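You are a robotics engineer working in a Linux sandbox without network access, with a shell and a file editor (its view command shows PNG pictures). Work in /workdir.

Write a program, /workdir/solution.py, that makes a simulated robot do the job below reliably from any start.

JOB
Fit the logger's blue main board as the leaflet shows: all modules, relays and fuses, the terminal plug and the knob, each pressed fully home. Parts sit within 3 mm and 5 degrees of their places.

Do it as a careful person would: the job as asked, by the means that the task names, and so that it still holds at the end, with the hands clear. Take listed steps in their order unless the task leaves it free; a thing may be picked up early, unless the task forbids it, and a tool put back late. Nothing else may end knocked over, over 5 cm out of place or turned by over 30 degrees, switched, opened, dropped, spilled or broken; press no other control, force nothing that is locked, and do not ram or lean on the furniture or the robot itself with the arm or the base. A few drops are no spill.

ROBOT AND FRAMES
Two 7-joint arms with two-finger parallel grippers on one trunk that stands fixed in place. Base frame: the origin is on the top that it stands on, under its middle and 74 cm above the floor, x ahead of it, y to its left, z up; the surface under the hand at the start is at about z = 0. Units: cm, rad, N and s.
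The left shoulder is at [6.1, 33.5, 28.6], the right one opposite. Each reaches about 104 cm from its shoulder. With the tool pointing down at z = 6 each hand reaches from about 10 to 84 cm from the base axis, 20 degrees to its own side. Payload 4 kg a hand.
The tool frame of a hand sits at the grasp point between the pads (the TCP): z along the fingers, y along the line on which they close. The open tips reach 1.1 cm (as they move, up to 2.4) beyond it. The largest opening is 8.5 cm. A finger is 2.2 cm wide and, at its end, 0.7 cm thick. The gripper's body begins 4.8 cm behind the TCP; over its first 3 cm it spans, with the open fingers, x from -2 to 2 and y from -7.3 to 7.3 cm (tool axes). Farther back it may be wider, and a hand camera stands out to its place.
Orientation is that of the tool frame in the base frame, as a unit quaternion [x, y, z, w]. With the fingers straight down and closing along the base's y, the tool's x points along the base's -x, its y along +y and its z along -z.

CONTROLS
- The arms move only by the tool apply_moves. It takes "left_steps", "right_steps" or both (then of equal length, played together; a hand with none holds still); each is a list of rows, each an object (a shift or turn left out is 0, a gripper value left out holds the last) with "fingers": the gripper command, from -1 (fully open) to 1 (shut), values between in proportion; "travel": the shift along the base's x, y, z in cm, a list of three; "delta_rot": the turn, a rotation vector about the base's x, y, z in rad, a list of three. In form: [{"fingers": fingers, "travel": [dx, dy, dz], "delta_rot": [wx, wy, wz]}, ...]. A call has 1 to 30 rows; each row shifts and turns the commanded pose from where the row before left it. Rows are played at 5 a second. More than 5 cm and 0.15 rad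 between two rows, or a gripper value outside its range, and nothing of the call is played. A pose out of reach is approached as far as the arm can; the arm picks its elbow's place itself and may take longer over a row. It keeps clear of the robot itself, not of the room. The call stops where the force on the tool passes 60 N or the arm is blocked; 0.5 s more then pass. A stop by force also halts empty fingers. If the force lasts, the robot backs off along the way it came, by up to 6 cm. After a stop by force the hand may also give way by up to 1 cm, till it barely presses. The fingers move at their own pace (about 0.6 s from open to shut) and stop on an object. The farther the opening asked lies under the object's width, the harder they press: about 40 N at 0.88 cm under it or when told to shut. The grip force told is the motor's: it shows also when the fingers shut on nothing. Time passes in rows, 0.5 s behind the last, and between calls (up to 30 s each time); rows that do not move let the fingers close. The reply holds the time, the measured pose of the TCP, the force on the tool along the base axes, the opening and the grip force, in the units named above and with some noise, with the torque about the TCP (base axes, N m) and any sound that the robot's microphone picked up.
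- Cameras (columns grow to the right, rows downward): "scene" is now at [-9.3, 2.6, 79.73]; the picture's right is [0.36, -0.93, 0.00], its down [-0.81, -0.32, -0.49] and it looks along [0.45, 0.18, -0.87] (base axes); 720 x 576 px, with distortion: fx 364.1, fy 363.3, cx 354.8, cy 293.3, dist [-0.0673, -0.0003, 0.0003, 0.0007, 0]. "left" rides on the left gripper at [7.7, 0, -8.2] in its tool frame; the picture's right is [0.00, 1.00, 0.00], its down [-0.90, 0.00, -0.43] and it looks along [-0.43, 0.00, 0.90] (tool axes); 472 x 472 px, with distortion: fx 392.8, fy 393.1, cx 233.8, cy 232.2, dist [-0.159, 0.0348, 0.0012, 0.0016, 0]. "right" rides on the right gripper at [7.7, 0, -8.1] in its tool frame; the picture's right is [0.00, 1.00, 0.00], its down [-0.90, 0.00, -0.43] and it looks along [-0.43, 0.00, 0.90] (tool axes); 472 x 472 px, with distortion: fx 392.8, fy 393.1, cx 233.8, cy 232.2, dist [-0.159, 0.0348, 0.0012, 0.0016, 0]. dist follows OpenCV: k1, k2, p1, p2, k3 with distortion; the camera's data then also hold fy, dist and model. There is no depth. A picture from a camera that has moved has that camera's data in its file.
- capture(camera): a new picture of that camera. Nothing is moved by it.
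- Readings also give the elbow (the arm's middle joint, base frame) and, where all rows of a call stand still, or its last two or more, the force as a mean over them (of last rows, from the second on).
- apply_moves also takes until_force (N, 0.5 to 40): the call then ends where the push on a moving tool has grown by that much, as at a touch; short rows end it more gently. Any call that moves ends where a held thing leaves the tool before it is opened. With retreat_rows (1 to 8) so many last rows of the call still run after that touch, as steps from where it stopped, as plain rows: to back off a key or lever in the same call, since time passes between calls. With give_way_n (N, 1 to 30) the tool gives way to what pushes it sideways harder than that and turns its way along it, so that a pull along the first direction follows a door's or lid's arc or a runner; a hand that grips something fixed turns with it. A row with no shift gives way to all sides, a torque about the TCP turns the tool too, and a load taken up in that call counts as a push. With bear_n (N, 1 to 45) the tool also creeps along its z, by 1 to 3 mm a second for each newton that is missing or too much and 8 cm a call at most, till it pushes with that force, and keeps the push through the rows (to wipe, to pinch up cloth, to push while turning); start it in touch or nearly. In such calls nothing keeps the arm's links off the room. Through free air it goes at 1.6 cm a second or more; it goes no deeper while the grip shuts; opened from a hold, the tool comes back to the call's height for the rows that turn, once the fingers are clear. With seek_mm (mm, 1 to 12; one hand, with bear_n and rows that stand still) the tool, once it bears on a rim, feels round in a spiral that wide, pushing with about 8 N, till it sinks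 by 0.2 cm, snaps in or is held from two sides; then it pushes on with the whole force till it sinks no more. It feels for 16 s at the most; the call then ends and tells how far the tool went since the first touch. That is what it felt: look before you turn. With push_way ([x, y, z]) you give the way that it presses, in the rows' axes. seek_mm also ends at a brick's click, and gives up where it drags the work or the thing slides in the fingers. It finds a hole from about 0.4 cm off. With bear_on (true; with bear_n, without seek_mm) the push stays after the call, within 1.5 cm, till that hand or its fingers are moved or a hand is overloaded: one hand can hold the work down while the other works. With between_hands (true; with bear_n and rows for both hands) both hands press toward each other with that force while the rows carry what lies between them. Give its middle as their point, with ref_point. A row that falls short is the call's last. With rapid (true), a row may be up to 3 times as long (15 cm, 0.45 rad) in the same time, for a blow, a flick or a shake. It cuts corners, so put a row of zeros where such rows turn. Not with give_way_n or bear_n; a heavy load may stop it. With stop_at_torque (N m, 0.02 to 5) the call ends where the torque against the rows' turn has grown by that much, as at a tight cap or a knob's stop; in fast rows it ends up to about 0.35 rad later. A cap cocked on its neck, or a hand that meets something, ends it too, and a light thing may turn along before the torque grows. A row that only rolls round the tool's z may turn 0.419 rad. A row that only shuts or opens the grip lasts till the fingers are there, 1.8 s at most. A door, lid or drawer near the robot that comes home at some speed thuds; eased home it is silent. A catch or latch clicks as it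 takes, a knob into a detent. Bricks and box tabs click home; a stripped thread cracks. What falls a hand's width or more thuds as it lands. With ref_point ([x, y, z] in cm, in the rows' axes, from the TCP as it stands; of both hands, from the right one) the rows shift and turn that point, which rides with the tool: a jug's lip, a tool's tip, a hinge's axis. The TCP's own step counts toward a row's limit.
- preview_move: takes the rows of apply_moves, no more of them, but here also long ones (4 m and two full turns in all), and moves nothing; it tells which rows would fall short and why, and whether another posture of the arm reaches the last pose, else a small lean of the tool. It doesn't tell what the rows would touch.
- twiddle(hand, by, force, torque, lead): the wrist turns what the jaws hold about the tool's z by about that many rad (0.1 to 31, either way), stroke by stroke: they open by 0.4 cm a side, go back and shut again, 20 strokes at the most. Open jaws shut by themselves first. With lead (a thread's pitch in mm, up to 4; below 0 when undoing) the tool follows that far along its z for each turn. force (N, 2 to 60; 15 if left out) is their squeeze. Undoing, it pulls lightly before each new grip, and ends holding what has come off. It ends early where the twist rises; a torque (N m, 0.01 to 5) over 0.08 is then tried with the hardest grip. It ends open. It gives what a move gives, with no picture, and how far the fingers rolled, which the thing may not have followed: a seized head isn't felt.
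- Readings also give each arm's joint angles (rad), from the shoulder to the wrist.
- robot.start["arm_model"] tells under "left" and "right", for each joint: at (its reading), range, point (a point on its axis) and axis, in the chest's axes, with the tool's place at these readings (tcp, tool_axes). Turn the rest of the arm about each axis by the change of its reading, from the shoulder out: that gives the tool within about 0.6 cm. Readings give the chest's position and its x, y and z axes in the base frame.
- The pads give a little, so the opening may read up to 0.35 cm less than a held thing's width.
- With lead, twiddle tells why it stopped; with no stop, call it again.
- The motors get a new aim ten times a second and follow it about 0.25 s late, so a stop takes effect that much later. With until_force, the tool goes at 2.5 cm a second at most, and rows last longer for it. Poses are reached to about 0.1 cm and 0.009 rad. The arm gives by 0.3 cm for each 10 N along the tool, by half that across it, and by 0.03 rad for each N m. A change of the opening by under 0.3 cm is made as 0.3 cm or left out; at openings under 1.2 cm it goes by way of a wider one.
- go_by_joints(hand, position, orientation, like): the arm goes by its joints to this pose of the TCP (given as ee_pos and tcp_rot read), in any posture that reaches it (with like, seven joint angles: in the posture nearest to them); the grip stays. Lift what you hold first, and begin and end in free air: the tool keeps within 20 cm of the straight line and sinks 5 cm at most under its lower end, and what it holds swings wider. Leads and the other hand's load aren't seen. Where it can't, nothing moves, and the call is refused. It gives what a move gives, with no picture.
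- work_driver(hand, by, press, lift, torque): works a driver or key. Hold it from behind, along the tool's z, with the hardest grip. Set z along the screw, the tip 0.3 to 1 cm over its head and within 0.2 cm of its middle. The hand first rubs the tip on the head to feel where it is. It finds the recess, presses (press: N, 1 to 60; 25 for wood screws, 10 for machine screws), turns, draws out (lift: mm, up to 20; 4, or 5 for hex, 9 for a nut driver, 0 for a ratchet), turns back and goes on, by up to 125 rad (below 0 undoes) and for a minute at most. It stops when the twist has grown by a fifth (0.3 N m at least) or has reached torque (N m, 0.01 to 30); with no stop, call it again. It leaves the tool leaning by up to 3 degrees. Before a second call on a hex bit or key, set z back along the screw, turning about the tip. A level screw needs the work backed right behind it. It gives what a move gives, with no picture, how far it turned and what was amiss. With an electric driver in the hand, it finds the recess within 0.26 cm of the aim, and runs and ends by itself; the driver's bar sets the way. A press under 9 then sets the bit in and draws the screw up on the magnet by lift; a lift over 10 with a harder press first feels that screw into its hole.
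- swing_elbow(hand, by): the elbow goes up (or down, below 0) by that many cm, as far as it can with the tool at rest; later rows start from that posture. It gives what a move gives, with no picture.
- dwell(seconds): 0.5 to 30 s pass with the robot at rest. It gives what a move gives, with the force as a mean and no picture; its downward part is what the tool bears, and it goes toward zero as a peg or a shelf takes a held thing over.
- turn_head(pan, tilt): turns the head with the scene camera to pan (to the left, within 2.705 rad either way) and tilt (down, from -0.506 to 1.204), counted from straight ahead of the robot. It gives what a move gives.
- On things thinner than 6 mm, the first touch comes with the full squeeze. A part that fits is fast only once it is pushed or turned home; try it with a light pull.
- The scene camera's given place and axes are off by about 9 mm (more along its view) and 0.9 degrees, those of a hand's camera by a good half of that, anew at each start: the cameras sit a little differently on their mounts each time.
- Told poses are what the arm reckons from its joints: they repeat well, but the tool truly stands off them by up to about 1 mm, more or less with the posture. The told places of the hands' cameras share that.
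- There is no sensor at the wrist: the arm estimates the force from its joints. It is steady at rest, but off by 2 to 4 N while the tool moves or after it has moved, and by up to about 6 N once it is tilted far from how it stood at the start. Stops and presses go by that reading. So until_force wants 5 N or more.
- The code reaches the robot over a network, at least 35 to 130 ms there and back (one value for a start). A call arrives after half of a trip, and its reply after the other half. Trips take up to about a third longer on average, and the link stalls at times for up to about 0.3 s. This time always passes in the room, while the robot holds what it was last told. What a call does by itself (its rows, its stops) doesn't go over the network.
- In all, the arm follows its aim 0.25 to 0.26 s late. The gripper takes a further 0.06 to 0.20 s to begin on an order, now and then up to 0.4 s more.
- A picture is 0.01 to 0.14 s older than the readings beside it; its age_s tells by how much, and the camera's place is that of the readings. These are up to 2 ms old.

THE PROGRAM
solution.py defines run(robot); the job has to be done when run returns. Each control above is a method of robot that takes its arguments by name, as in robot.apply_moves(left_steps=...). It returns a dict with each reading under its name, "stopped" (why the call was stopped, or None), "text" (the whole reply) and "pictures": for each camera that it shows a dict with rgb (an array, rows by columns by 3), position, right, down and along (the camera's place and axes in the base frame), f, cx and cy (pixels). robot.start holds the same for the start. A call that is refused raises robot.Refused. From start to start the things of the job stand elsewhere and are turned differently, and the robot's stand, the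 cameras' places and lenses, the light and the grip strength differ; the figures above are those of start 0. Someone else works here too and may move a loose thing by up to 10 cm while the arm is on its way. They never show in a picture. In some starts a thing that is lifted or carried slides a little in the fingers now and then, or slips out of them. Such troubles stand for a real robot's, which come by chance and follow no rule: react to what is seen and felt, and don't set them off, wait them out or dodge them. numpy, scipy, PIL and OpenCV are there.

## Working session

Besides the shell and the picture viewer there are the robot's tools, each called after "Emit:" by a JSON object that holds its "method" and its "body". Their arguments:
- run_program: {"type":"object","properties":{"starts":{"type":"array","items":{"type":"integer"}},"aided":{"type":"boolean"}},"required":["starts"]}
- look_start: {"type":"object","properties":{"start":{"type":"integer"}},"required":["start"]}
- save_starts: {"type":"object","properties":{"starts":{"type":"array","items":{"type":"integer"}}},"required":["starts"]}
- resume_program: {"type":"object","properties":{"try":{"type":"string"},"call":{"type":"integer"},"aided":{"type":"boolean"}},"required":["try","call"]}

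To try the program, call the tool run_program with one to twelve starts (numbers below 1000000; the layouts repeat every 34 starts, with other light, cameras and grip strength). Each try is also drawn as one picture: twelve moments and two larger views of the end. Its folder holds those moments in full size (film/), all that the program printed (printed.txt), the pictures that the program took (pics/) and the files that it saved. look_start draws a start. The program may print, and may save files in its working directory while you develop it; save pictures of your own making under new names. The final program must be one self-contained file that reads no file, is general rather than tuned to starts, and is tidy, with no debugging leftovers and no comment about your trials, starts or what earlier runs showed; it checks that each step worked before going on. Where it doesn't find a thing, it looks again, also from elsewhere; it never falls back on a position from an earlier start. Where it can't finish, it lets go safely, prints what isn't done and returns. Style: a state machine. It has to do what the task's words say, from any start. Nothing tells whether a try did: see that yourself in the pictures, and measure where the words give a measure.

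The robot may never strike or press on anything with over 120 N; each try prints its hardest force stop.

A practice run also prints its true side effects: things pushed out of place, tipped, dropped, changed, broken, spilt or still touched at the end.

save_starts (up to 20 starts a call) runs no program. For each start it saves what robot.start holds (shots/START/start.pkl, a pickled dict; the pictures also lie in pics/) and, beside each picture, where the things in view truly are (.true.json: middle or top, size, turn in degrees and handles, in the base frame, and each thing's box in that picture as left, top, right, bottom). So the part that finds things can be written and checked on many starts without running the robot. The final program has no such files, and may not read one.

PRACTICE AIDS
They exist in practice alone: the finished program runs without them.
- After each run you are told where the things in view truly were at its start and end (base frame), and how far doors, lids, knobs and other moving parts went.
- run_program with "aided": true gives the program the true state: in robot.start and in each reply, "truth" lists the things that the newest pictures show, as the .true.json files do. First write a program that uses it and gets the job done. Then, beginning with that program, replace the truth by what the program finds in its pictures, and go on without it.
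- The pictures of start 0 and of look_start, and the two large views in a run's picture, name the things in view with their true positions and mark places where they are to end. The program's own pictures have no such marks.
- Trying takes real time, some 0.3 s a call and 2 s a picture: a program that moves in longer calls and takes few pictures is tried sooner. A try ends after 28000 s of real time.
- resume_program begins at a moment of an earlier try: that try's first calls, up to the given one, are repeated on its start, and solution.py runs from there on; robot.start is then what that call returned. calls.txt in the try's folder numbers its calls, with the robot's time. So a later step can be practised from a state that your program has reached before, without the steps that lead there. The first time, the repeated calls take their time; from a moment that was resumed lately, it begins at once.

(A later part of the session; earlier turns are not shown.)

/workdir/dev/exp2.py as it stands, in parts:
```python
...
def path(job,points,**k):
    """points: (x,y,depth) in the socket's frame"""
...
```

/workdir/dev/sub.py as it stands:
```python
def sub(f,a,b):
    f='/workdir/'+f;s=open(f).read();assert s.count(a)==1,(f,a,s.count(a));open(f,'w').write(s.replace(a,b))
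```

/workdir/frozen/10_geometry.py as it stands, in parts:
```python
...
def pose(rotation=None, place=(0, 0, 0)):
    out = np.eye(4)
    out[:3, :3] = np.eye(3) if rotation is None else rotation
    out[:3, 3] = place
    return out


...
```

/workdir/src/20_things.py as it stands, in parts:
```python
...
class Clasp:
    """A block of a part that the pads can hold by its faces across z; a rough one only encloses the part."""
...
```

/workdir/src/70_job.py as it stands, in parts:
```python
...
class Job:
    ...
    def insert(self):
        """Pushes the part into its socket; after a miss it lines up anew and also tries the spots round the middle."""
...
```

```bash
cd /workdir && awk 'length>120 {print FILENAME": "FNR}' src/*.py; wc -l src/*.py
```

```text
src/20_things.py: 94
    22 src/00_head.py
   165 src/10_geometry.py
    94 src/15_model.py
   194 src/20_things.py
   200 src/30_vision.py
   333 src/35_search.py
   344 src/40_arm.py
    78 src/45_room.py
   294 src/50_world.py
   238 src/55_plan.py
   132 src/60_rig.py
   164 src/65_moves.py
   533 src/70_job.py
  2791 total
```

```bash
cd /workdir && cat src/20_things.py
```

```text
# ---------------------------------------------------------------------------- the things of the job
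# A part's frame has the board's axes when it is fitted, with the origin under its tongues.

TONGUE, DECK, SOCKET_TOP = 0.8, 1.8, 2.7
CARD_TOP = TONGUE + 0.16

# Keyed pairs of tongues: half their spacing, the length of the one at +y, the length of the other.
KEYS = {"display": (1.35, 4.1, 2.4), "controller": (1.2, 4.8, 3.3), "driver": (1.45, 2.6, 1.6),
        "shunt": (1.05, 2.0, 1.1), "relay": (0.64, 2.0, 1.2)}
PLUG_TONGUES = ((-0.56, 0.97), (0.76, 0.57))
PLUG_POLES = (-0.85, -0.283, 0.283, 0.85)

# The leaflet's steps in their order: the kind of part and its place on the board.
STEPS = (("display", -6.2, 3.8), ("controller", -6.6, -1.4), ("driver", 1.4, 3.8), ("shunt", 0.8, -1.4),
         ("relay", 7.2, 4.2), ("relay", 7.2, -0.2), ("red fuse", -8.6, -5.4), ("blue fuse", -4.6, -5.4),
         ("plug", 0.8, -5.3), ("knob", 7.6, -4.4))


def decal(paint, x, y, length, depth, height):
    return block(paint, x, y, length, depth, height - 0.01, height + 0.003)


def socket(paint, x, y, length, depth, low, high, rim):
    return [block(paint, x, y, length, depth, low, high),
            decal("hole", x, y, length - 2 * rim, depth - 2 * rim, high)]


def tongues(name):
    spacing, *lengths = KEYS[name]
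    return [block("black", 0, y, length, 0.44, 0, TONGUE) for y, length in zip((spacing, -spacing), lengths)]


def module(name, paint, length, depth, *fittings):
    spacing, *lengths = KEYS[name]
    pins = [decal("solder", 0, y, row - 0.1, 0.15, CARD_TOP) for y, row in zip((spacing, -spacing), lengths)]
    return Model([*tongues(name), block(paint, 0, 0, length, depth, TONGUE, CARD_TOP), *pins, *fittings])


def fuse(paint):
    return Model([*(block("steel", x, 0, 0.52, 0.07, 0, 0.65) for x in (-0.46, 0.46)),
                  block(paint, 0, 0, 1.85, 0.41, 0.65, 1.7), block(paint, 0, 0, 1.92, 0.47, 1.7, 1.9)], 0.08)


def main_board():
    pieces = [block("steel", 0, 0, 24.4, 15.4, 0, 0.6), block("board", 0, 0, 22.0, 13.4, DECK - 0.16, DECK)]
    pieces += [drum("steel", x, y, 0.52, DECK, DECK + 0.12, 3) for x in (-10.52, 10.52) for y in (-6.22, 6.22)]
    for name, x, y in STEPS:
        if name in KEYS:
            spacing, *lengths = KEYS[name]
            for side, length in zip((spacing, -spacing), lengths):
                pieces += socket("black", x, y + side, length + 0.48, 0.93, DECK, SOCKET_TOP, 0.18)
        elif name == "plug":
            for side, length in PLUG_TONGUES:
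                pieces += socket("green", x + side, y, length + 0.44, 1.22, DECK, SOCKET_TOP, 0.14)
        elif name == "knob":
            pieces += [block("steel", x, y, 1.3, 1.3, DECK, 2.48), drum("steel", x, y, 0.6, 2.48, 4.3, 3)]
        else:
            pieces += socket("white", x, y, 2.06, 0.75, DECK, SOCKET_TOP, 0.28)
    return Model(pieces, 0.25)


@dataclass
class Clasp:
    """A block of a part that the pads can hold by its faces across z; a rough one only encloses the part."""
    frame: np.ndarray
    half: np.ndarray
    dislike: float
    rough: bool = False

    @property
    def width(self):
        return 2 * self.half[2]


def clasp(axis, x, y, length, depth, low, high, dislike=0.0, yaw=0.0):
    half = np.array([length, depth, high - low]) / 2
    order = [(axis + 1) % 3, (axis + 2) % 3, axis]
    return Clasp(pose(turn(EZ * yaw)[:, order], (x, y, (low + high) / 2)), half[order], dislike)


def rough_clasps(model, place):
    """Upright blocks round a part as it lies, in all directions; those in line with its own axes are liked best.

    Each comes cut down to the zone where the pads would touch the part and, as a last resort, whole.
    """
    first = heading(place[:3, np.abs(place[2, :3]).argmin()])
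    for yaw in first + np.arange(12) * np.pi / 12:
        axes = place[:3, :3].T @ turn(EZ * yaw)[:, [1, 2, 0]]
        corners = model.solid.corners().reshape(-1, 3) @ axes
        across, slant = corners[:, 2], np.arccos(min(np.abs(axes[:, 2]).max(), 1))
        touched = corners[np.minimum(across - across.min(), across.max() - across) < 0.08]
        for points, dislike in ((touched, 2), (corners, 14)) if np.ptp(across) < 7.2 else ():
            low, high = points.min(0), points.max(0)
            yield Clasp(pose(axes, axes @ (low + high) / 2), np.maximum((high - low) / 2, 0.2), dislike + 8 * slant, True)


class Kind:
    """A kind of thing. Twins are the turns that change nothing, the double is one that is easily mistaken.

    Its origin is at the height home when it is fitted, and lead above that when it first meets its socket.
    The margin is what the fingers keep from everything else while they hold it.
    """

    def __init__(self, model, clasps=(), symmetry=1, double=EZ, home=2.0, lead=0.7, margin=0.17):
        self.model, self.clasps, self.home, self.lead, self.margin = model, clasps, home, lead, margin
        self.double = None if double is None else nudge(np.r_[0, 0, 0, double * np.pi], model.middle)
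        self.twins = [flat_pose(0, 0, 2 * np.pi * k / symmetry) for k in range(symmetry)]
        self.rolls, self.sides = symmetry > 2, []
        for up in model.resting_sides():
            if all(up @ twin[:3, :3] @ other < 0.97 for other in self.sides for twin in self.twins):
                self.sides.append(up)
        self.all_sides = np.array([twin[:3, :3] @ side for side in self.sides for twin in self.twins])
        self.telling = [paint for paint in model.palette if PAINTS[paint] not in DULL_PAINTS]

    def nearest_side(self, ups):
        return self.all_sides[(ups @ self.all_sides.T).argmax(-1)]

    def landing(self, ups):
        """For directions that point up when the thing is let go on a table, those that do once it has toppled."""
        corners = self.model.solid.corners().reshape(-1, 3) - self.model.weight
        for step in np.linspace(0.12, 0.02, 40):
            foot = corners[(ups @ corners.T).argmin(1)]
            ups = unit(ups + step * unit(foot - ups * (foot * ups).sum(1, keepdims=True)))
        return self.nearest_side(ups)


def module_kind(name, paint, length, depth, fittings, grip_block, dislikes):
    spacing, long, short = KEYS[name]
    clasps = [clasp(axis, *grip_block, dislike) for axis, dislike in enumerate(dislikes)]
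    clasps += [clasp(1, 0, 0, short, 2 * spacing + 0.44, 0, TONGUE, 1.0),
               clasp(0, 0, spacing, long, 0.44, 0, TONGUE, 1.5)]
    return Kind(module(name, paint, length, depth, *fittings), clasps)


def fuse_kind(paint):
    """At its ends a fuse is held by the body alone: on the cap, which stands proud, it would twist."""
    clasps = [clasp(0, 0, 0, 1.8, 0.41, 0.65, 1.55), clasp(1, 0, 0, 1.9, 0.44, 0.65, 1.9),
              clasp(2, 0, 0, 1.9, 0.44, 0, 1.9, 3.0)]
    return Kind(fuse(paint), clasps, symmetry=2, double=None, home=2.1, lead=0.6, margin=0.06)


BOARD = main_board()
KINDS = {
    "display": module_kind(
        "display", "laminate", 8.0, 3.6,
        [block("black", 0, 0, 7.08, 2.36, CARD_TOP, 1.86), decal("screen", 0, 0, 6.42, 1.53, 1.86)],
        (0, 0, 7.08, 2.36, CARD_TOP, 1.86), (1.0, 0.0)),
    "controller": module_kind(
        "controller", "pine", 6.2, 3.0,
        [block("steel", -0.6, 0, 3.0, 1.7, CARD_TOP, 1.75), block("steel", 2.68, 0, 0.84, 0.9, CARD_TOP, 1.28),
         drum("red", -2.63, 0.29, 0.38, CARD_TOP, 1.17, 2)],
        (-0.6, 0, 3.0, 1.7, CARD_TOP, 1.75), (1.0, 0.0)),
    "driver": module_kind(
        "driver", "wine", 3.6, 3.6,
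        [block("black", -0.39, 0, 2.2, 2.0, CARD_TOP, 1.25),
         *(block("black", -1.415 + 0.41 * k, 0, 0.15, 2.0, 1.25, 2.68) for k in range(6)),
         *(drum("navy", 1.25, y, 0.77, CARD_TOP, 2.02, 3) for y in (-0.49, 0.49)),
         *(drum("steel", 1.25, y, 0.57, 2.01, 2.04, 3) for y in (-0.49, 0.49))],
        (-0.39, 0, 2.2, 2.0, CARD_TOP, 2.68), (1.0, 0.0)),
    "shunt": module_kind(
        "shunt", "violet", 3.0, 2.8, [block("white", -0.2, 0, 2.2, 1.2, CARD_TOP, 1.95)],
        (-0.2, 0, 2.2, 1.2, CARD_TOP, 1.95), (0.0, 0.8)),
    "relay": Kind(
        Model([*tongues("relay"), block("black", 0, 0, 2.78, 2.16, TONGUE, 1.2),
               block("orange", 0, 0, 2.78, 2.16, 1.2, 3.87), decal("white", 0, 0.67, 1.7, 0.36, 3.87)]),
        [*(clasp(axis, 0, 0, 2.78, 2.16, TONGUE, 3.87) for axis in (0, 1)), clasp(2, 0, 0, 1.2, 1.7, 0, 3.87, 2.0)]),
    "red fuse": fuse_kind("red"),
    "blue fuse": fuse_kind("blue"),
    "plug": Kind(
        Model([*(block("green", x, 0, length, 0.79, 0, TONGUE) for x, length in PLUG_TONGUES),
               block("green", 0, 0, 2.39, 1.47, TONGUE, 2.27),
               *(drum("steel", x, 0.18, 0.36, 2.26, 2.285, 2) for x in PLUG_POLES),
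               *(block("black", x, -0.732, 0.32, 0.013, 1.25, 1.6) for x in PLUG_POLES)], 0.1),
        [*(clasp(axis, 0, 0, 2.39, 1.47, TONGUE, 2.27) for axis in (0, 1)), clasp(2, 0, 0, 2.0, 0.79, 0, 2.27, 2.0)]),
    "knob": Kind(
        Model([drum("mirror", 0, 0, 2.02, 0, 1.6, 6), drum("mirror", 0, 0, 1.82, 1.6, 1.7, 6),
               drum("hole", 0, 0, 0.65, -0.003, 0.01, 2)], 0.1),
        [clasp(1, 0, 0, 0.6, 2.02, 0, 1.65, 0.0, yaw) for yaw in np.arange(6) * np.pi / 6],
        symmetry=12, double=EX, home=3.0, lead=1.3),
    "stand": Kind(
        Model([block("grey", 0, 0, 4.4, 7.58, 0, 0.3),
               *(piece for y in (-2, 2) for piece in socket("grey", 0, y, 2.15, 0.85, 0.3, 1.2, 0.3))], 0.2),
        symmetry=2, double=None),
}
BOARD_KIND = Kind(BOARD)
BOARD_KIND.sides, BOARD_KIND.telling = [EZ], [PAINTS.index("board")]
SEATS = [flat_pose(x, y, 0, KINDS[name].home) for name, x, y in STEPS]


@lru_cache(None)
def assembled(steps):
    """The board with the parts of these steps on it; its long edges, which cast shadows, count for little."""
    parts = [(paint, boxes.moved(SEATS[step])) for step in steps for paint, boxes in KINDS[STEPS[step][0]].model.pieces]
    return Model(BOARD.pieces + parts, 0.14, 8)
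```

```bash
cd /workdir && python3 - <<'E'
import sys; sys.path.insert(0,'dev')
from sub import sub
sub('src/20_things.py','''            yield Clasp(pose(axes, axes @ (low + high) / 2), np.maximum((high - low) / 2, 0.2), dislike + 8 * slant, True)
''','''            half = np.maximum((high - low) / 2, 0.2)
            yield Clasp(pose(axes, axes @ (low + high) / 2), half, dislike + 8 * slant, True)
''')
E
cat src/70_job.py
```

```text
# ---------------------------------------------------------------------------- the job

PATIENCE = 30       # setbacks, and moves of the part, allowed for each step
CLOSE, FAR = 17.0, 30.0     # how far a hand camera stays from what it measures, and from what it looks for
CLEAR_LEAD = 1.0    # the lead over its double that tells which way round a part lies
STRAIGHT = 0.045    # a part that leans less than this counts as hanging straight
FEELING, SEEKING, SEATING, PRESSING = 7.0, 9.0, 20.0, 34.0    # forces
SPOTS = [np.zeros(3), *(0.22 * level(k * np.pi / 3) for k in (0, 3, 1, 4, 2, 5))]     # round a socket's middle
ROUGH_BOARD = looseness(np.eye(4), (1.0, 1.0, 1.0), (0.03, 0.03, 0.1))
FLAT_BOARD = looseness(np.eye(4), (3.0, 3.0, 0.02), (0.0005, 0.0005, 0.2))
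KNOWN_BOARD = looseness(np.eye(4), (0.02, 0.02, 0.02), (0.0005, 0.0005, 0.0005))


class Job:
    """The state machine: each state does one stage of the job, checks it and returns the next state."""

    def __init__(self, robot):
        self.rig, self.world = Rig(robot), World()
        self.mover = Mover(self.rig, self.world)
        self.pan = robot.start["head pan, tilt"][0]
        self.step = self.part = self.move = self.trouble = None
        self.setbacks = self.moves = self.fumbles = self.misses = 0
        self.banned, self.duds, self.pressed, self.reviewed = set(), [], False, False

    def run(self):
        state = self.survey
        while state is not None:
            try:
                state = state()
            except Setback as setback:
                self.setbacks, self.trouble = self.setbacks + 1, setback
                state = self.after_setback(state)

    def after_setback(self, state):
        print(f"Setback ({'overview' if self.step is None else STEPS[self.step][0]}): {self.trouble}.")
        if isinstance(self.trouble, Dropped) and self.mover.hold:
            for reach, worth in ((5, 0.3), (12, 0.03), (22, 0.005)):
                self.world.hint(self.mover.held_place()[:3, 3], reach, worth)
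            self.mover.hold = None
        if self.setbacks > PATIENCE:
            return self.finish
        return state if self.step is None else self.recover

    @property
    def kind(self):
        return KINDS[STEPS[self.step][0]]

    # -------------------------------------------------------------- getting to know the table

    def scan(self):
        """Head pictures to both sides and, last, of the middle."""
        pictures = []
        for side in (-0.8, 0.8, 0.0):
            self.rig.turn_head(self.pan + side)
            pictures.append(self.rig.picture("scene"))
        return pictures

    def place_room(self, pictures):
        world = self.world
        world.table, world.leaflet = Table(pictures), None
        sighting = next(filter(None, map(world.place_board, pictures[::-1])), None)
        if sighting:
            world.place_leaflet(pictures[-1])
        world.walls = world.table.walls(world.leaflet)
        return sighting

    def survey(self):
        """Finds table, board and leaflet with the head camera and parks the arms."""
        sighting = self.place_room(self.scan())
        self.mover.choose_rests()
        self.mover.park(*HANDS, floor=UNSEEN_FLOOR)
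        if not sighting:
            raise Setback("the main board is not to be seen")
        self.pan = heading(self.world.board[:3, 3] - HEAD[:3])
        if not self.place_room(self.scan()) or self.world.leaflet is None:
            raise Setback("the main board or the leaflet is not to be seen")
        return self.calibrate

    def calibrate_hand(self, hand):
        rig, world, tried, pictures, fits = self.rig, self.world, [], [], []

        def novelty(cameras):
            turns = [np.einsum("nij,ij->n", cameras[:, :3, :3], picture.pose[:3, :3]) for picture in tried]
            return sum(4 * np.exp(trace - 3) for trace in turns)

        for _ in range(7):
            picture = self.mover.look(world.board[:3, 3] + 2.5 * EZ, 27, (0.55,) if pictures else (0, 0.3, 0.55),
                                      novelty, (hand,))
            tried.append(picture)
            view = Evidence(picture, world.seen(picture))
            sighting = search([view], BOARD_KIND, world.board[:3, 3] + DECK * EZ, ROUGH_BOARD, 0.7)
            if sighting.fit.support > 0.5:
                pictures.append(picture)
                fits.append(sighting.fit)
                rig.mounts[hand], world.board = calibrate(pictures, fits, flattened(sighting.place), FLAT_BOARD)
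            if len(fits) == 4:
                break
        misses = [difference(picture.told @ rig.mounts[hand] @ inverse(picture.pose) @ fit.place, world.board,
                             world.board[:3, 3])[:3] for picture, fit in zip(pictures, fits)]
        if len(fits) < 4 or np.abs(misses).max() > 0.3:
            raise Setback(f"the {hand} camera's pictures of the board do not agree")

    def calibrate(self):
        """Works out from pictures of the board how each camera sits on its mount."""
        rig, world = self.rig, self.world
        for hand in HANDS:
            self.calibrate_hand(hand)
        self.mover.park(*HANDS)
        pictures, board = self.scan(), world.board
        sighting = search([Evidence(pictures[-1], world.seen(pictures[-1]))], BOARD_KIND, board[:3, 3] + DECK * EZ,
                          ROUGH_BOARD)
        rig.mounts["scene"] = calibrate(pictures[-1:], [sighting.fit], board, KNOWN_BOARD)[0]
        for picture in pictures:
            picture.pose = picture.told @ rig.mounts["scene"]
        world.place_leaflet(pictures[-1], 0)
        world.table, world.leaflet_margin = Table(pictures), 1.5
        world.walls = world.table.walls(world.leaflet)
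        world.note_spots(pictures)
        return self.take_stock

    def look_at(self, spot):
        """Notes what lies round a spot of the table; returns the picture, unless no hand gets there."""
        try:
            picture = self.mover.look(spot + EZ, FAR, (0, 0.35, 0.7), lambda cameras: 3 * (1 + cameras[:, 2, 2]))
        except Unreachable:
            self.world.tick_off(spot)
            return None
        self.world.observe(picture)
        self.world.tick_off(spot, picture)
        return picture

    def take_stock(self):
        """Looks at all that stands out from the mat."""
        while self.world.missing() and (spot := self.world.best_spot(1.5)) is not None:
            self.look_at(spot)
        return self.next_step

    def review_room(self, picture):
        """Follows the board and the leaflet if they have been moved; tells whether the board shows in its old place."""
        world, before = self.world, self.world.board
        bare = picture.behind(*(thing.solid for thing in world.things()[1:]))
        fit = fit_pose([bare], BOARD, before, ON_TABLE, (3, 2, 2))
        shift = np.linalg.norm(difference(fit.place, before, before[:3, 3]) * (1, 1, 1, 0, 0, 10))
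        unmoved = fit.support > 0.45 and fit.count > 40 and shift < 0.4
        if not unmoved:
            sighting = world.place_board(picture)
            if sighting and (sighting.fit.support < 0.45 or sighting.fit.count < max(300, fit.count)):
                world.board = before
        world.place_leaflet(picture)
        return unmoved

    def rescan(self):
        """Parks the arms and makes all that the head camera can't explain worth a look."""
        self.mover.park(*HANDS)
        self.world.note_spots(self.scan())

    def overlook(self):
        """Parks the arms and notes with the head camera what has changed."""
        self.mover.park(*HANDS)
        picture = self.rig.picture("scene")
        self.review_room(picture)
        self.world.note_changes(picture)
        return self.find

    # -------------------------------------------------------------- one step of the leaflet

    def next_step(self):
        """Takes up the first step that isn't done."""
        self.step = next((step for step in range(len(STEPS)) if step not in self.world.fitted), None)
        self.setbacks = self.moves = self.fumbles = self.misses = 0
        self.banned, self.duds, self.world.changes = set(), [], []
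        if self.step is None:
            return self.final_check
        if self.kind in self.world.missing():
            self.rescan()
        return self.overlook

    def look_round(self, least, anywhere):
        """Looks at one spot after another until it sees each part of the step's kind, or something that may be it."""
        world, kind = self.world, self.kind
        while kind in world.missing() and (spot := world.best_spot(least)) is not None:
            picture = self.look_at(spot)
            if picture is not None and kind in world.missing():
                points = [point for point in world.suspects(picture, kind, anywhere)
                          if all(np.linalg.norm(point - dud) > 2.5 for dud in self.duds)]
                world.loose += [Thing(kind, kind.model.placed(np.eye(3), point), "unclear") for point in points[:1]]

    def find(self):
        """Searches the likely spots, then what the head camera shows anew, then the rest of the table.

        Of two like parts both are searched for, and one that lies on the board is taken first.
        """
        world = self.world
        for least, anywhere in ((0.6, False), (0.6, True), (0.15, True)):
            self.look_round(least, anywhere)
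            if self.kind not in world.missing():
                break
            self.rescan()
            world.hint(world.board[:3, 3], 10, 0.01)
            for thing in world.loose:
                world.hint(thing.middle, 3, 0.03)
        else:
            self.duds = []
        if not world.of_kind(self.kind):
            raise Setback("it is nowhere to be seen")
        self.part = min(world.of_kind(self.kind), key=lambda part: (
            part.where != "unclear", not world.on_board(part.middle), not part.checked, part.where != "table"))
        return self.inspect

    def inspect(self):
        """Measures the part in close pictures until it is clear how it lies and which way round."""
        world, part, pictures = self.world, self.part, []

        def rate(cameras):
            cost = sameness(pictures, part.middle)(cameras)
            if part.kind.double is None or part.lead > CLEAR_LEAD:
                return cost
            telling = np.repeat([telling_apart(part.kind, part.place, eye) for eye in cameras[::8, :3, 3]], 8)
            return cost + 3 * (1 - telling / telling.max())

        def look(*arguments):
            pictures.append(self.mover.look(part.middle, *arguments, without=part))
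            if world.on_board(part.middle):
                world.register(pictures[-1])

        look(CLOSE + 3, (0, 0.3, 0.6), lambda cameras: 3 + 3 * cameras[:, 2, 2])
        world.observe(pictures[0], None if part.where == "table" else part)
        if part not in world.loose:
            raise Setback("it is no longer where it was")
        places = [part.place]
        for _ in range(3):
            look(CLOSE, (0.5, 0.8, 1.1), rate)
            sighting, lead = world.measure(part, pictures, places)
            places.append(sighting.place)
            if sighting.score < POSSIBLE or (sighting.score > SURE and lead > CLEAR_LEAD):
                break
        if sighting.score < LIKELY:
            self.duds.append(part.middle)
            world.forget(part)
            world.hint(part.middle, 11, 0.02)
            world.observe(pictures[-1])
            raise Setback("it can't be made out")
        part.place, part.lead = sighting.place, min(lead, 2 * CLEAR_LEAD)
        world.settle(part, self.step, pictures)
        return self.press if part.where == "board" else self.plan

    def plan(self):
        """Chooses the next move of the part."""
        world, part = self.world, self.part
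        self.review_room(self.rig.picture("scene"))
        self.move, self.moves, start = None, self.moves + 1, Station(part.place, part.where)
        if self.moves > PATIENCE:
            raise Setback("it does not come to lie so that it can be fitted")
        if self.fumbles % 3 < 2:
            self.move = self.mover.planner(part.kind, part, banned=self.banned).plan(start, world.goals(self.step))
        if self.move is None:
            rough = list(rough_clasps(part.kind.model, part.place))
            self.move = self.mover.planner(part.kind, part, rough=rough).tumble(start)
        self.fumbles += 1
        if self.move is None:
            self.banned = set()
            raise Setback("there is no way to take it")
        return self.approach

    def standoff(self, station, grip):
        """The tool pose from which the hand has a free way to the part at a station."""
        tool = self.mover.planner(self.kind, self.part).passage(self.move.hand, station, grip, self.move.width, SLACK)
        if tool is None:
            raise Setback("there is no room for the fingers")
        return tool

    def approach(self):
        """Checks from above that the part is still there, and brings the open fingers down round it."""
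        rig, world, part, move, hand = self.rig, self.world, self.part, self.move, self.move.hand
        rig.open(hand, move.width + GAPE)
        self.mover.travel(hand, move.postures[0])
        picture = rig.picture(hand)
        self.banned.add(move.key)
        if not world.confirm(part, picture):
            raise Setback("it doesn't show where it was measured")
        world.observe(picture, part)
        rig.glide(hand, self.standoff(Station(part.place, part.where), move.grip))
        if rig.sink(hand, raised(part.place @ move.grip, -part.bite), 10) > 0.3:
            raise Setback("the fingers met something on their way to the part")
        return self.pick

    def pick(self):
        """Grips the part, notes how it looks in the fingers and lifts it."""
        rig, world, part, move, hand = self.rig, self.world, self.part, self.move, self.move.hand
        rig.open(hand, 0)
        tool = rig.tool(hand)
        expected = tool @ pinched(inverse(tool) @ raised(part.place, part.bite), move.grip)
        fit, model = fit_gripped(world.masked(rig.picture(hand), part), self.kind.model, tool, expected)
        as_planned = -0.4 < rig.width(hand) - move.width < 0.25 and fit.support > 0.35
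        if not (as_planned or move.rough and rig.width(hand) > 0.15):
            rig.open(hand, move.width + GAPE)
            raise Setback("the fingers did not close on the part as planned")
        self.mover.hold = Hold(hand, part, rig.width(hand), inverse(tool) @ fit.place, model)
        world.forget(part)
        if rig.rise(hand, STANDOFF):
            raise Setback("the part would not lift")
        self.banned.discard(move.key)
        self.fumbles = 0
        return self.carry

    def measure_hold(self):
        """Follows the part in the fingers; returns the hand's picture and whether the part shows in it."""
        hold = self.mover.hold
        self.mover.check_hold()
        picture, tool = self.rig.picture(hold.hand), self.rig.tool(hold.hand)
        fit = fit_held(self.world.masked(picture), hold.model, tool, tool @ hold.offset)
        if fit.support > 0.4:
            hold.offset = inverse(tool) @ fit.place
        return picture, fit.support > 0.4

    def without_part(self, picture, margin):
        return picture.behind(self.kind.model.solid.grown(margin).moved(self.mover.held_place()))

    def carry(self):
        """Takes the part to above its next station."""
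        self.mover.travel(self.move.hand, self.move.postures[1])
        return self.watch if self.move.end.where == "board" else self.set_down

    def watch(self):
        """Brings the free hand's camera to the side of the socket, if there is room for it."""
        with suppress(Unreachable):
            self.mover.watch(self.move.end.place)
        return self.line_up

    def let_go(self, station):
        """Opens the fingers and draws the hand back; the part is then at the station."""
        rig, mover, hand = self.rig, self.mover, self.move.hand
        place, grip = mover.held_place(), inverse(mover.hold.offset)
        clear = mover.planner(self.kind).passage(hand, Station(place, station.where), grip, self.move.width, SLACK)
        self.part = Thing(self.kind, station.place, station.where, True, mover.hold.part.lead)
        self.world.loose.append(self.part)
        mover.hold, self.pressed = None, False
        rig.open(hand, self.move.width + GAPE)
        rig.glide(hand, raised(rig.aims[hand], STANDOFF) if clear is None else clear, 1.0)

    def set_down(self):
        """Lowers the part till it touches the table."""
        rig, mover, world, move, hand = self.rig, self.mover, self.world, self.move, self.move.hand
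        world.observe(self.without_part(self.measure_hold()[0], 0.6))
        grip, hover = inverse(mover.hold.offset), Station(raised(move.end.place, 0.3))
        self.standoff(hover, grip)
        if rig.sink(hand, hover.place @ grip, 8) < 0.15:
            rig.rise(hand, -0.8, 0.06, until_force=5)
        rig.ease_off(hand)
        if mover.shape(hand, 0).moved(rig.tool(hand)).bottom() > 0.9:
            world.note_obstacle(mover.held_place()[:3, 3])
            raise Setback("something is under the part")
        self.let_go(move.end)
        return self.overlook if self.kind in world.missing() else self.inspect

    def sight_socket(self):
        """Measures the held part and its socket in the same pictures; tells whether the board shows in them."""
        rig, world, end, hold = self.rig, self.world, self.move.end, self.mover.hold
        before = hold.offset
        own, held = self.measure_hold()
        boards = [world.sight_board(self.without_part(own, 0.1))]
        if boards[0] is not None:
            end.place = boards[0] @ end.socket
        if not self.mover.is_parked(OTHER[hold.hand]):
            side, tool = rig.picture(OTHER[hold.hand]), rig.tool(hold.hand)
            boards.append(world.sight_board(self.without_part(side, 0.5)))
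            if boards[1] is not None:
                side.pose = end.place @ inverse(boards[1] @ end.socket) @ side.pose
                fit = fit_watched([world.masked(own), world.masked(side)], self.kind.model, hold.model, tool,
                                  tool @ hold.offset, tool @ before)
                if fit.support > 0.55:
                    held, hold.offset = True, inverse(tool) @ fit.place
        if not held:
            raise Setback("the part is not in the fingers as it should be")
        self.standoff(end, inverse(hold.offset))
        return any(board is not None for board in boards)

    def steer(self, depth, aside=(0, 0, 0), step=0.8, **options):
        """Sends the held part to a depth below the rim of its socket."""
        place = raised(self.move.end.place @ pose(place=aside), self.kind.lead - depth)
        return self.rig.glide(self.move.hand, place @ inverse(self.mover.hold.offset), step, **options)

    def in_socket(self):
        """Where the held part is: across its socket, and below the rim."""
        x, y, z = (inverse(self.move.end.place) @ self.mover.held_place())[:3, 3]
        return np.array([x, y, 0.0]), self.kind.lead - z

    def line_up(self):
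        """Brings the part over its socket and measures both again from there, until it is found to hang straight."""
        if self.in_socket()[1] > -2:
            self.rig.rise(self.move.hand, self.in_socket()[1] + 1.2)
        if not self.sight_socket() and not self.review_room(self.rig.picture("scene")):
            raise Setback("the board doesn't show where it was")
        for _ in range(3):
            if self.steer(-0.8, until_force=10):
                raise Setback("something is in the way over the socket")
            self.sight_socket()
            if self.mover.held_place()[2, 2] > np.cos(STRAIGHT):
                break
        self.steer(-0.35, until_force=FEELING)
        self.rig.snapped = False
        return self.insert

    def push(self, aside):
        """Pushes the held part down at a spot of its socket; tells whether it has gone in."""
        rig, lead = self.rig, self.kind.lead
        for force in (SEATING, 1.4 * SEATING):
            self.steer(lead + force * GIVE, aside, 0.1, until_force=force)
            if rig.snapped:
                return True
            if self.in_socket()[1] > 0.3 * lead:
                self.sight_socket()
            aside, depth = self.in_socket()
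            if depth > lead + 0.3:
                raise Setback("the part has passed by its socket")
            if depth < 0.3 * lead or np.linalg.norm(aside) > 0.35:
                return False
        return True

    def feel(self):
        """Feels round for the socket from where the held part has stalled, and pushes on from there."""
        self.rig.seek(self.move.hand, SEEKING)
        return self.push(self.in_socket()[0])

    def insert(self):
        """Pushes the part into its socket; after a miss it lines up anew and also tries the spots round the middle."""
        end, again = self.move.end, self.misses % 2
        for index, aside in enumerate(SPOTS if again else SPOTS[:1]):
            if index:
                self.rig.rise(self.move.hand, self.in_socket()[1] + 0.3)
                self.steer(-0.3, aside)
            if self.push(aside) or (not index and self.feel()):
                self.rig.ease_off(self.move.hand)
                self.let_go(end)
                return self.verify
        self.misses += 1
        if not again:
            return self.line_up
        self.banned.add(self.move.key)
        self.mover.hold.part.lead = -CLEAR_LEAD * (self.misses % 4 == 0)
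        raise Setback("the part does not go into its socket")

    def press(self):
        """Pushes the part home from above with the shut fingers."""
        rig, model = self.rig, self.kind.model
        top = self.world.seat(self.step) @ pose(place=(self.kind.clasps[0].frame[0, 3], 0, model.high[2]))
        tools = [(3 * abs(lean) + (quarter % 2 == 0), top @ pose(turn(EZ * quarter * np.pi / 2) @ turn(EY * lean)
                                                                @ FINGERS_DOWN) @ pose(place=-EZ * tip_reach(0)))
                 for quarter in range(4) for lean in (0, -0.3, 0.3)]
        hand = self.mover.reach([(cost, hand, raised(tool, 4)) for cost, tool in tools for hand in HANDS],
                                0, self.part, 0.1, 3.6)
        rig.snapped, self.pressed = False, True
        rig.rise(hand, -3.0, until_force=10)
        rig.rise(hand, -1.3 - PRESSING * GIVE, 0.1, until_force=PRESSING)
        rig.rise(hand, 5.0)
        return self.verify

    def verify(self):
        """Measures how the part sits on the board; it is home once it is down and has snapped or been pressed."""
        world, pictures, middle = self.world, [], carry(self.world.seat(self.step), self.kind.model.middle)
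        while len(pictures) < 2:
            picture = self.mover.look(middle, CLOSE, (0.75, 0.95), sameness(pictures, middle), without=self.part)
            pictures.append(picture)
            if not world.register(picture):
                continue
            height = world.height_over_seat(self.step, picture, self.part)
            if height is not None and height < 0.2 and (self.rig.snapped or self.pressed):
                world.forget(self.part)
                world.fitted.add(self.step)
                return self.next_step
            if height is not None and height < self.kind.lead - 0.25 and not self.pressed:
                return self.press
        raise Setback("the part is not home")

    # -------------------------------------------------------------- setbacks and the end

    def back_off(self):
        """Raises each hand that is low over the table."""
        for hand in HANDS:
            tool = self.rig.tool(hand)
            height = self.mover.shape(hand, 0).moved(tool).bottom()
            if height < 7:
                self.rig.glide(hand, raised(tool, 7.5 - height), 1.0)

    def recover(self):
        """Gets clear, lays down a part that is still held and starts the step anew."""
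        mover, hold = self.mover, self.mover.hold
        self.back_off()
        if hold is None:
            return self.overlook
        self.review_room(self.rig.picture("scene"))
        mover.check_hold()
        self.move = mover.planner(self.kind).set_aside(hold.hand, mover.held_place(), inverse(hold.offset), hold.width)
        if self.move is None:
            raise Setback("there is no place to lay the part down")
        return self.carry

    def final_check(self):
        """Looks over the whole board from two sides and presses again what doesn't show as home."""
        world, pictures = self.world, []
        doubtful, middle = set(world.fitted), world.board[:3, 3] + 3 * EZ
        while doubtful and len(pictures) < 4 and not self.reviewed:
            picture = self.mover.look(middle, 22, (0.55, 0.75), sameness(pictures, middle))
            pictures.append(picture)
            world.register(picture)
            heights = {step: world.height_over_seat(step, picture) for step in doubtful}
            doubtful = {step for step, height in heights.items() if height is None or height > 0.22}
        if self.reviewed or not doubtful:
            return self.finish
        self.reviewed = True
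        world.fitted -= doubtful
        world.loose += [Thing(KINDS[STEPS[step][0]], world.seat(step), "board", True, CLEAR_LEAD) for step in doubtful]
        return self.next_step

    def finish(self):
        """Lets go, takes the hands away and tells what is left undone."""
        rig, mover = self.rig, self.mover
        try:
            if mover.hold:
                hand = mover.hold.hand
                rig.sink(hand, raised(rig.tool(hand), -mover.shape(hand, 0).moved(rig.tool(hand)).bottom()), FEELING)
                mover.hold = None
                rig.open(hand, min(rig.width(hand) + GAPE, FULL_OPENING))
            self.back_off()
            mover.park(*HANDS)
        except Setback as setback:
            print(f"The arms could not be parked: {setback}.")
        undone = [name for step, (name, _, _) in enumerate(STEPS) if step not in self.world.fitted]
        print(f"Not fitted: {', '.join(undone)} ({self.trouble})." if undone else "All parts are fitted.")


def run(robot):
    Job(robot).run()
```

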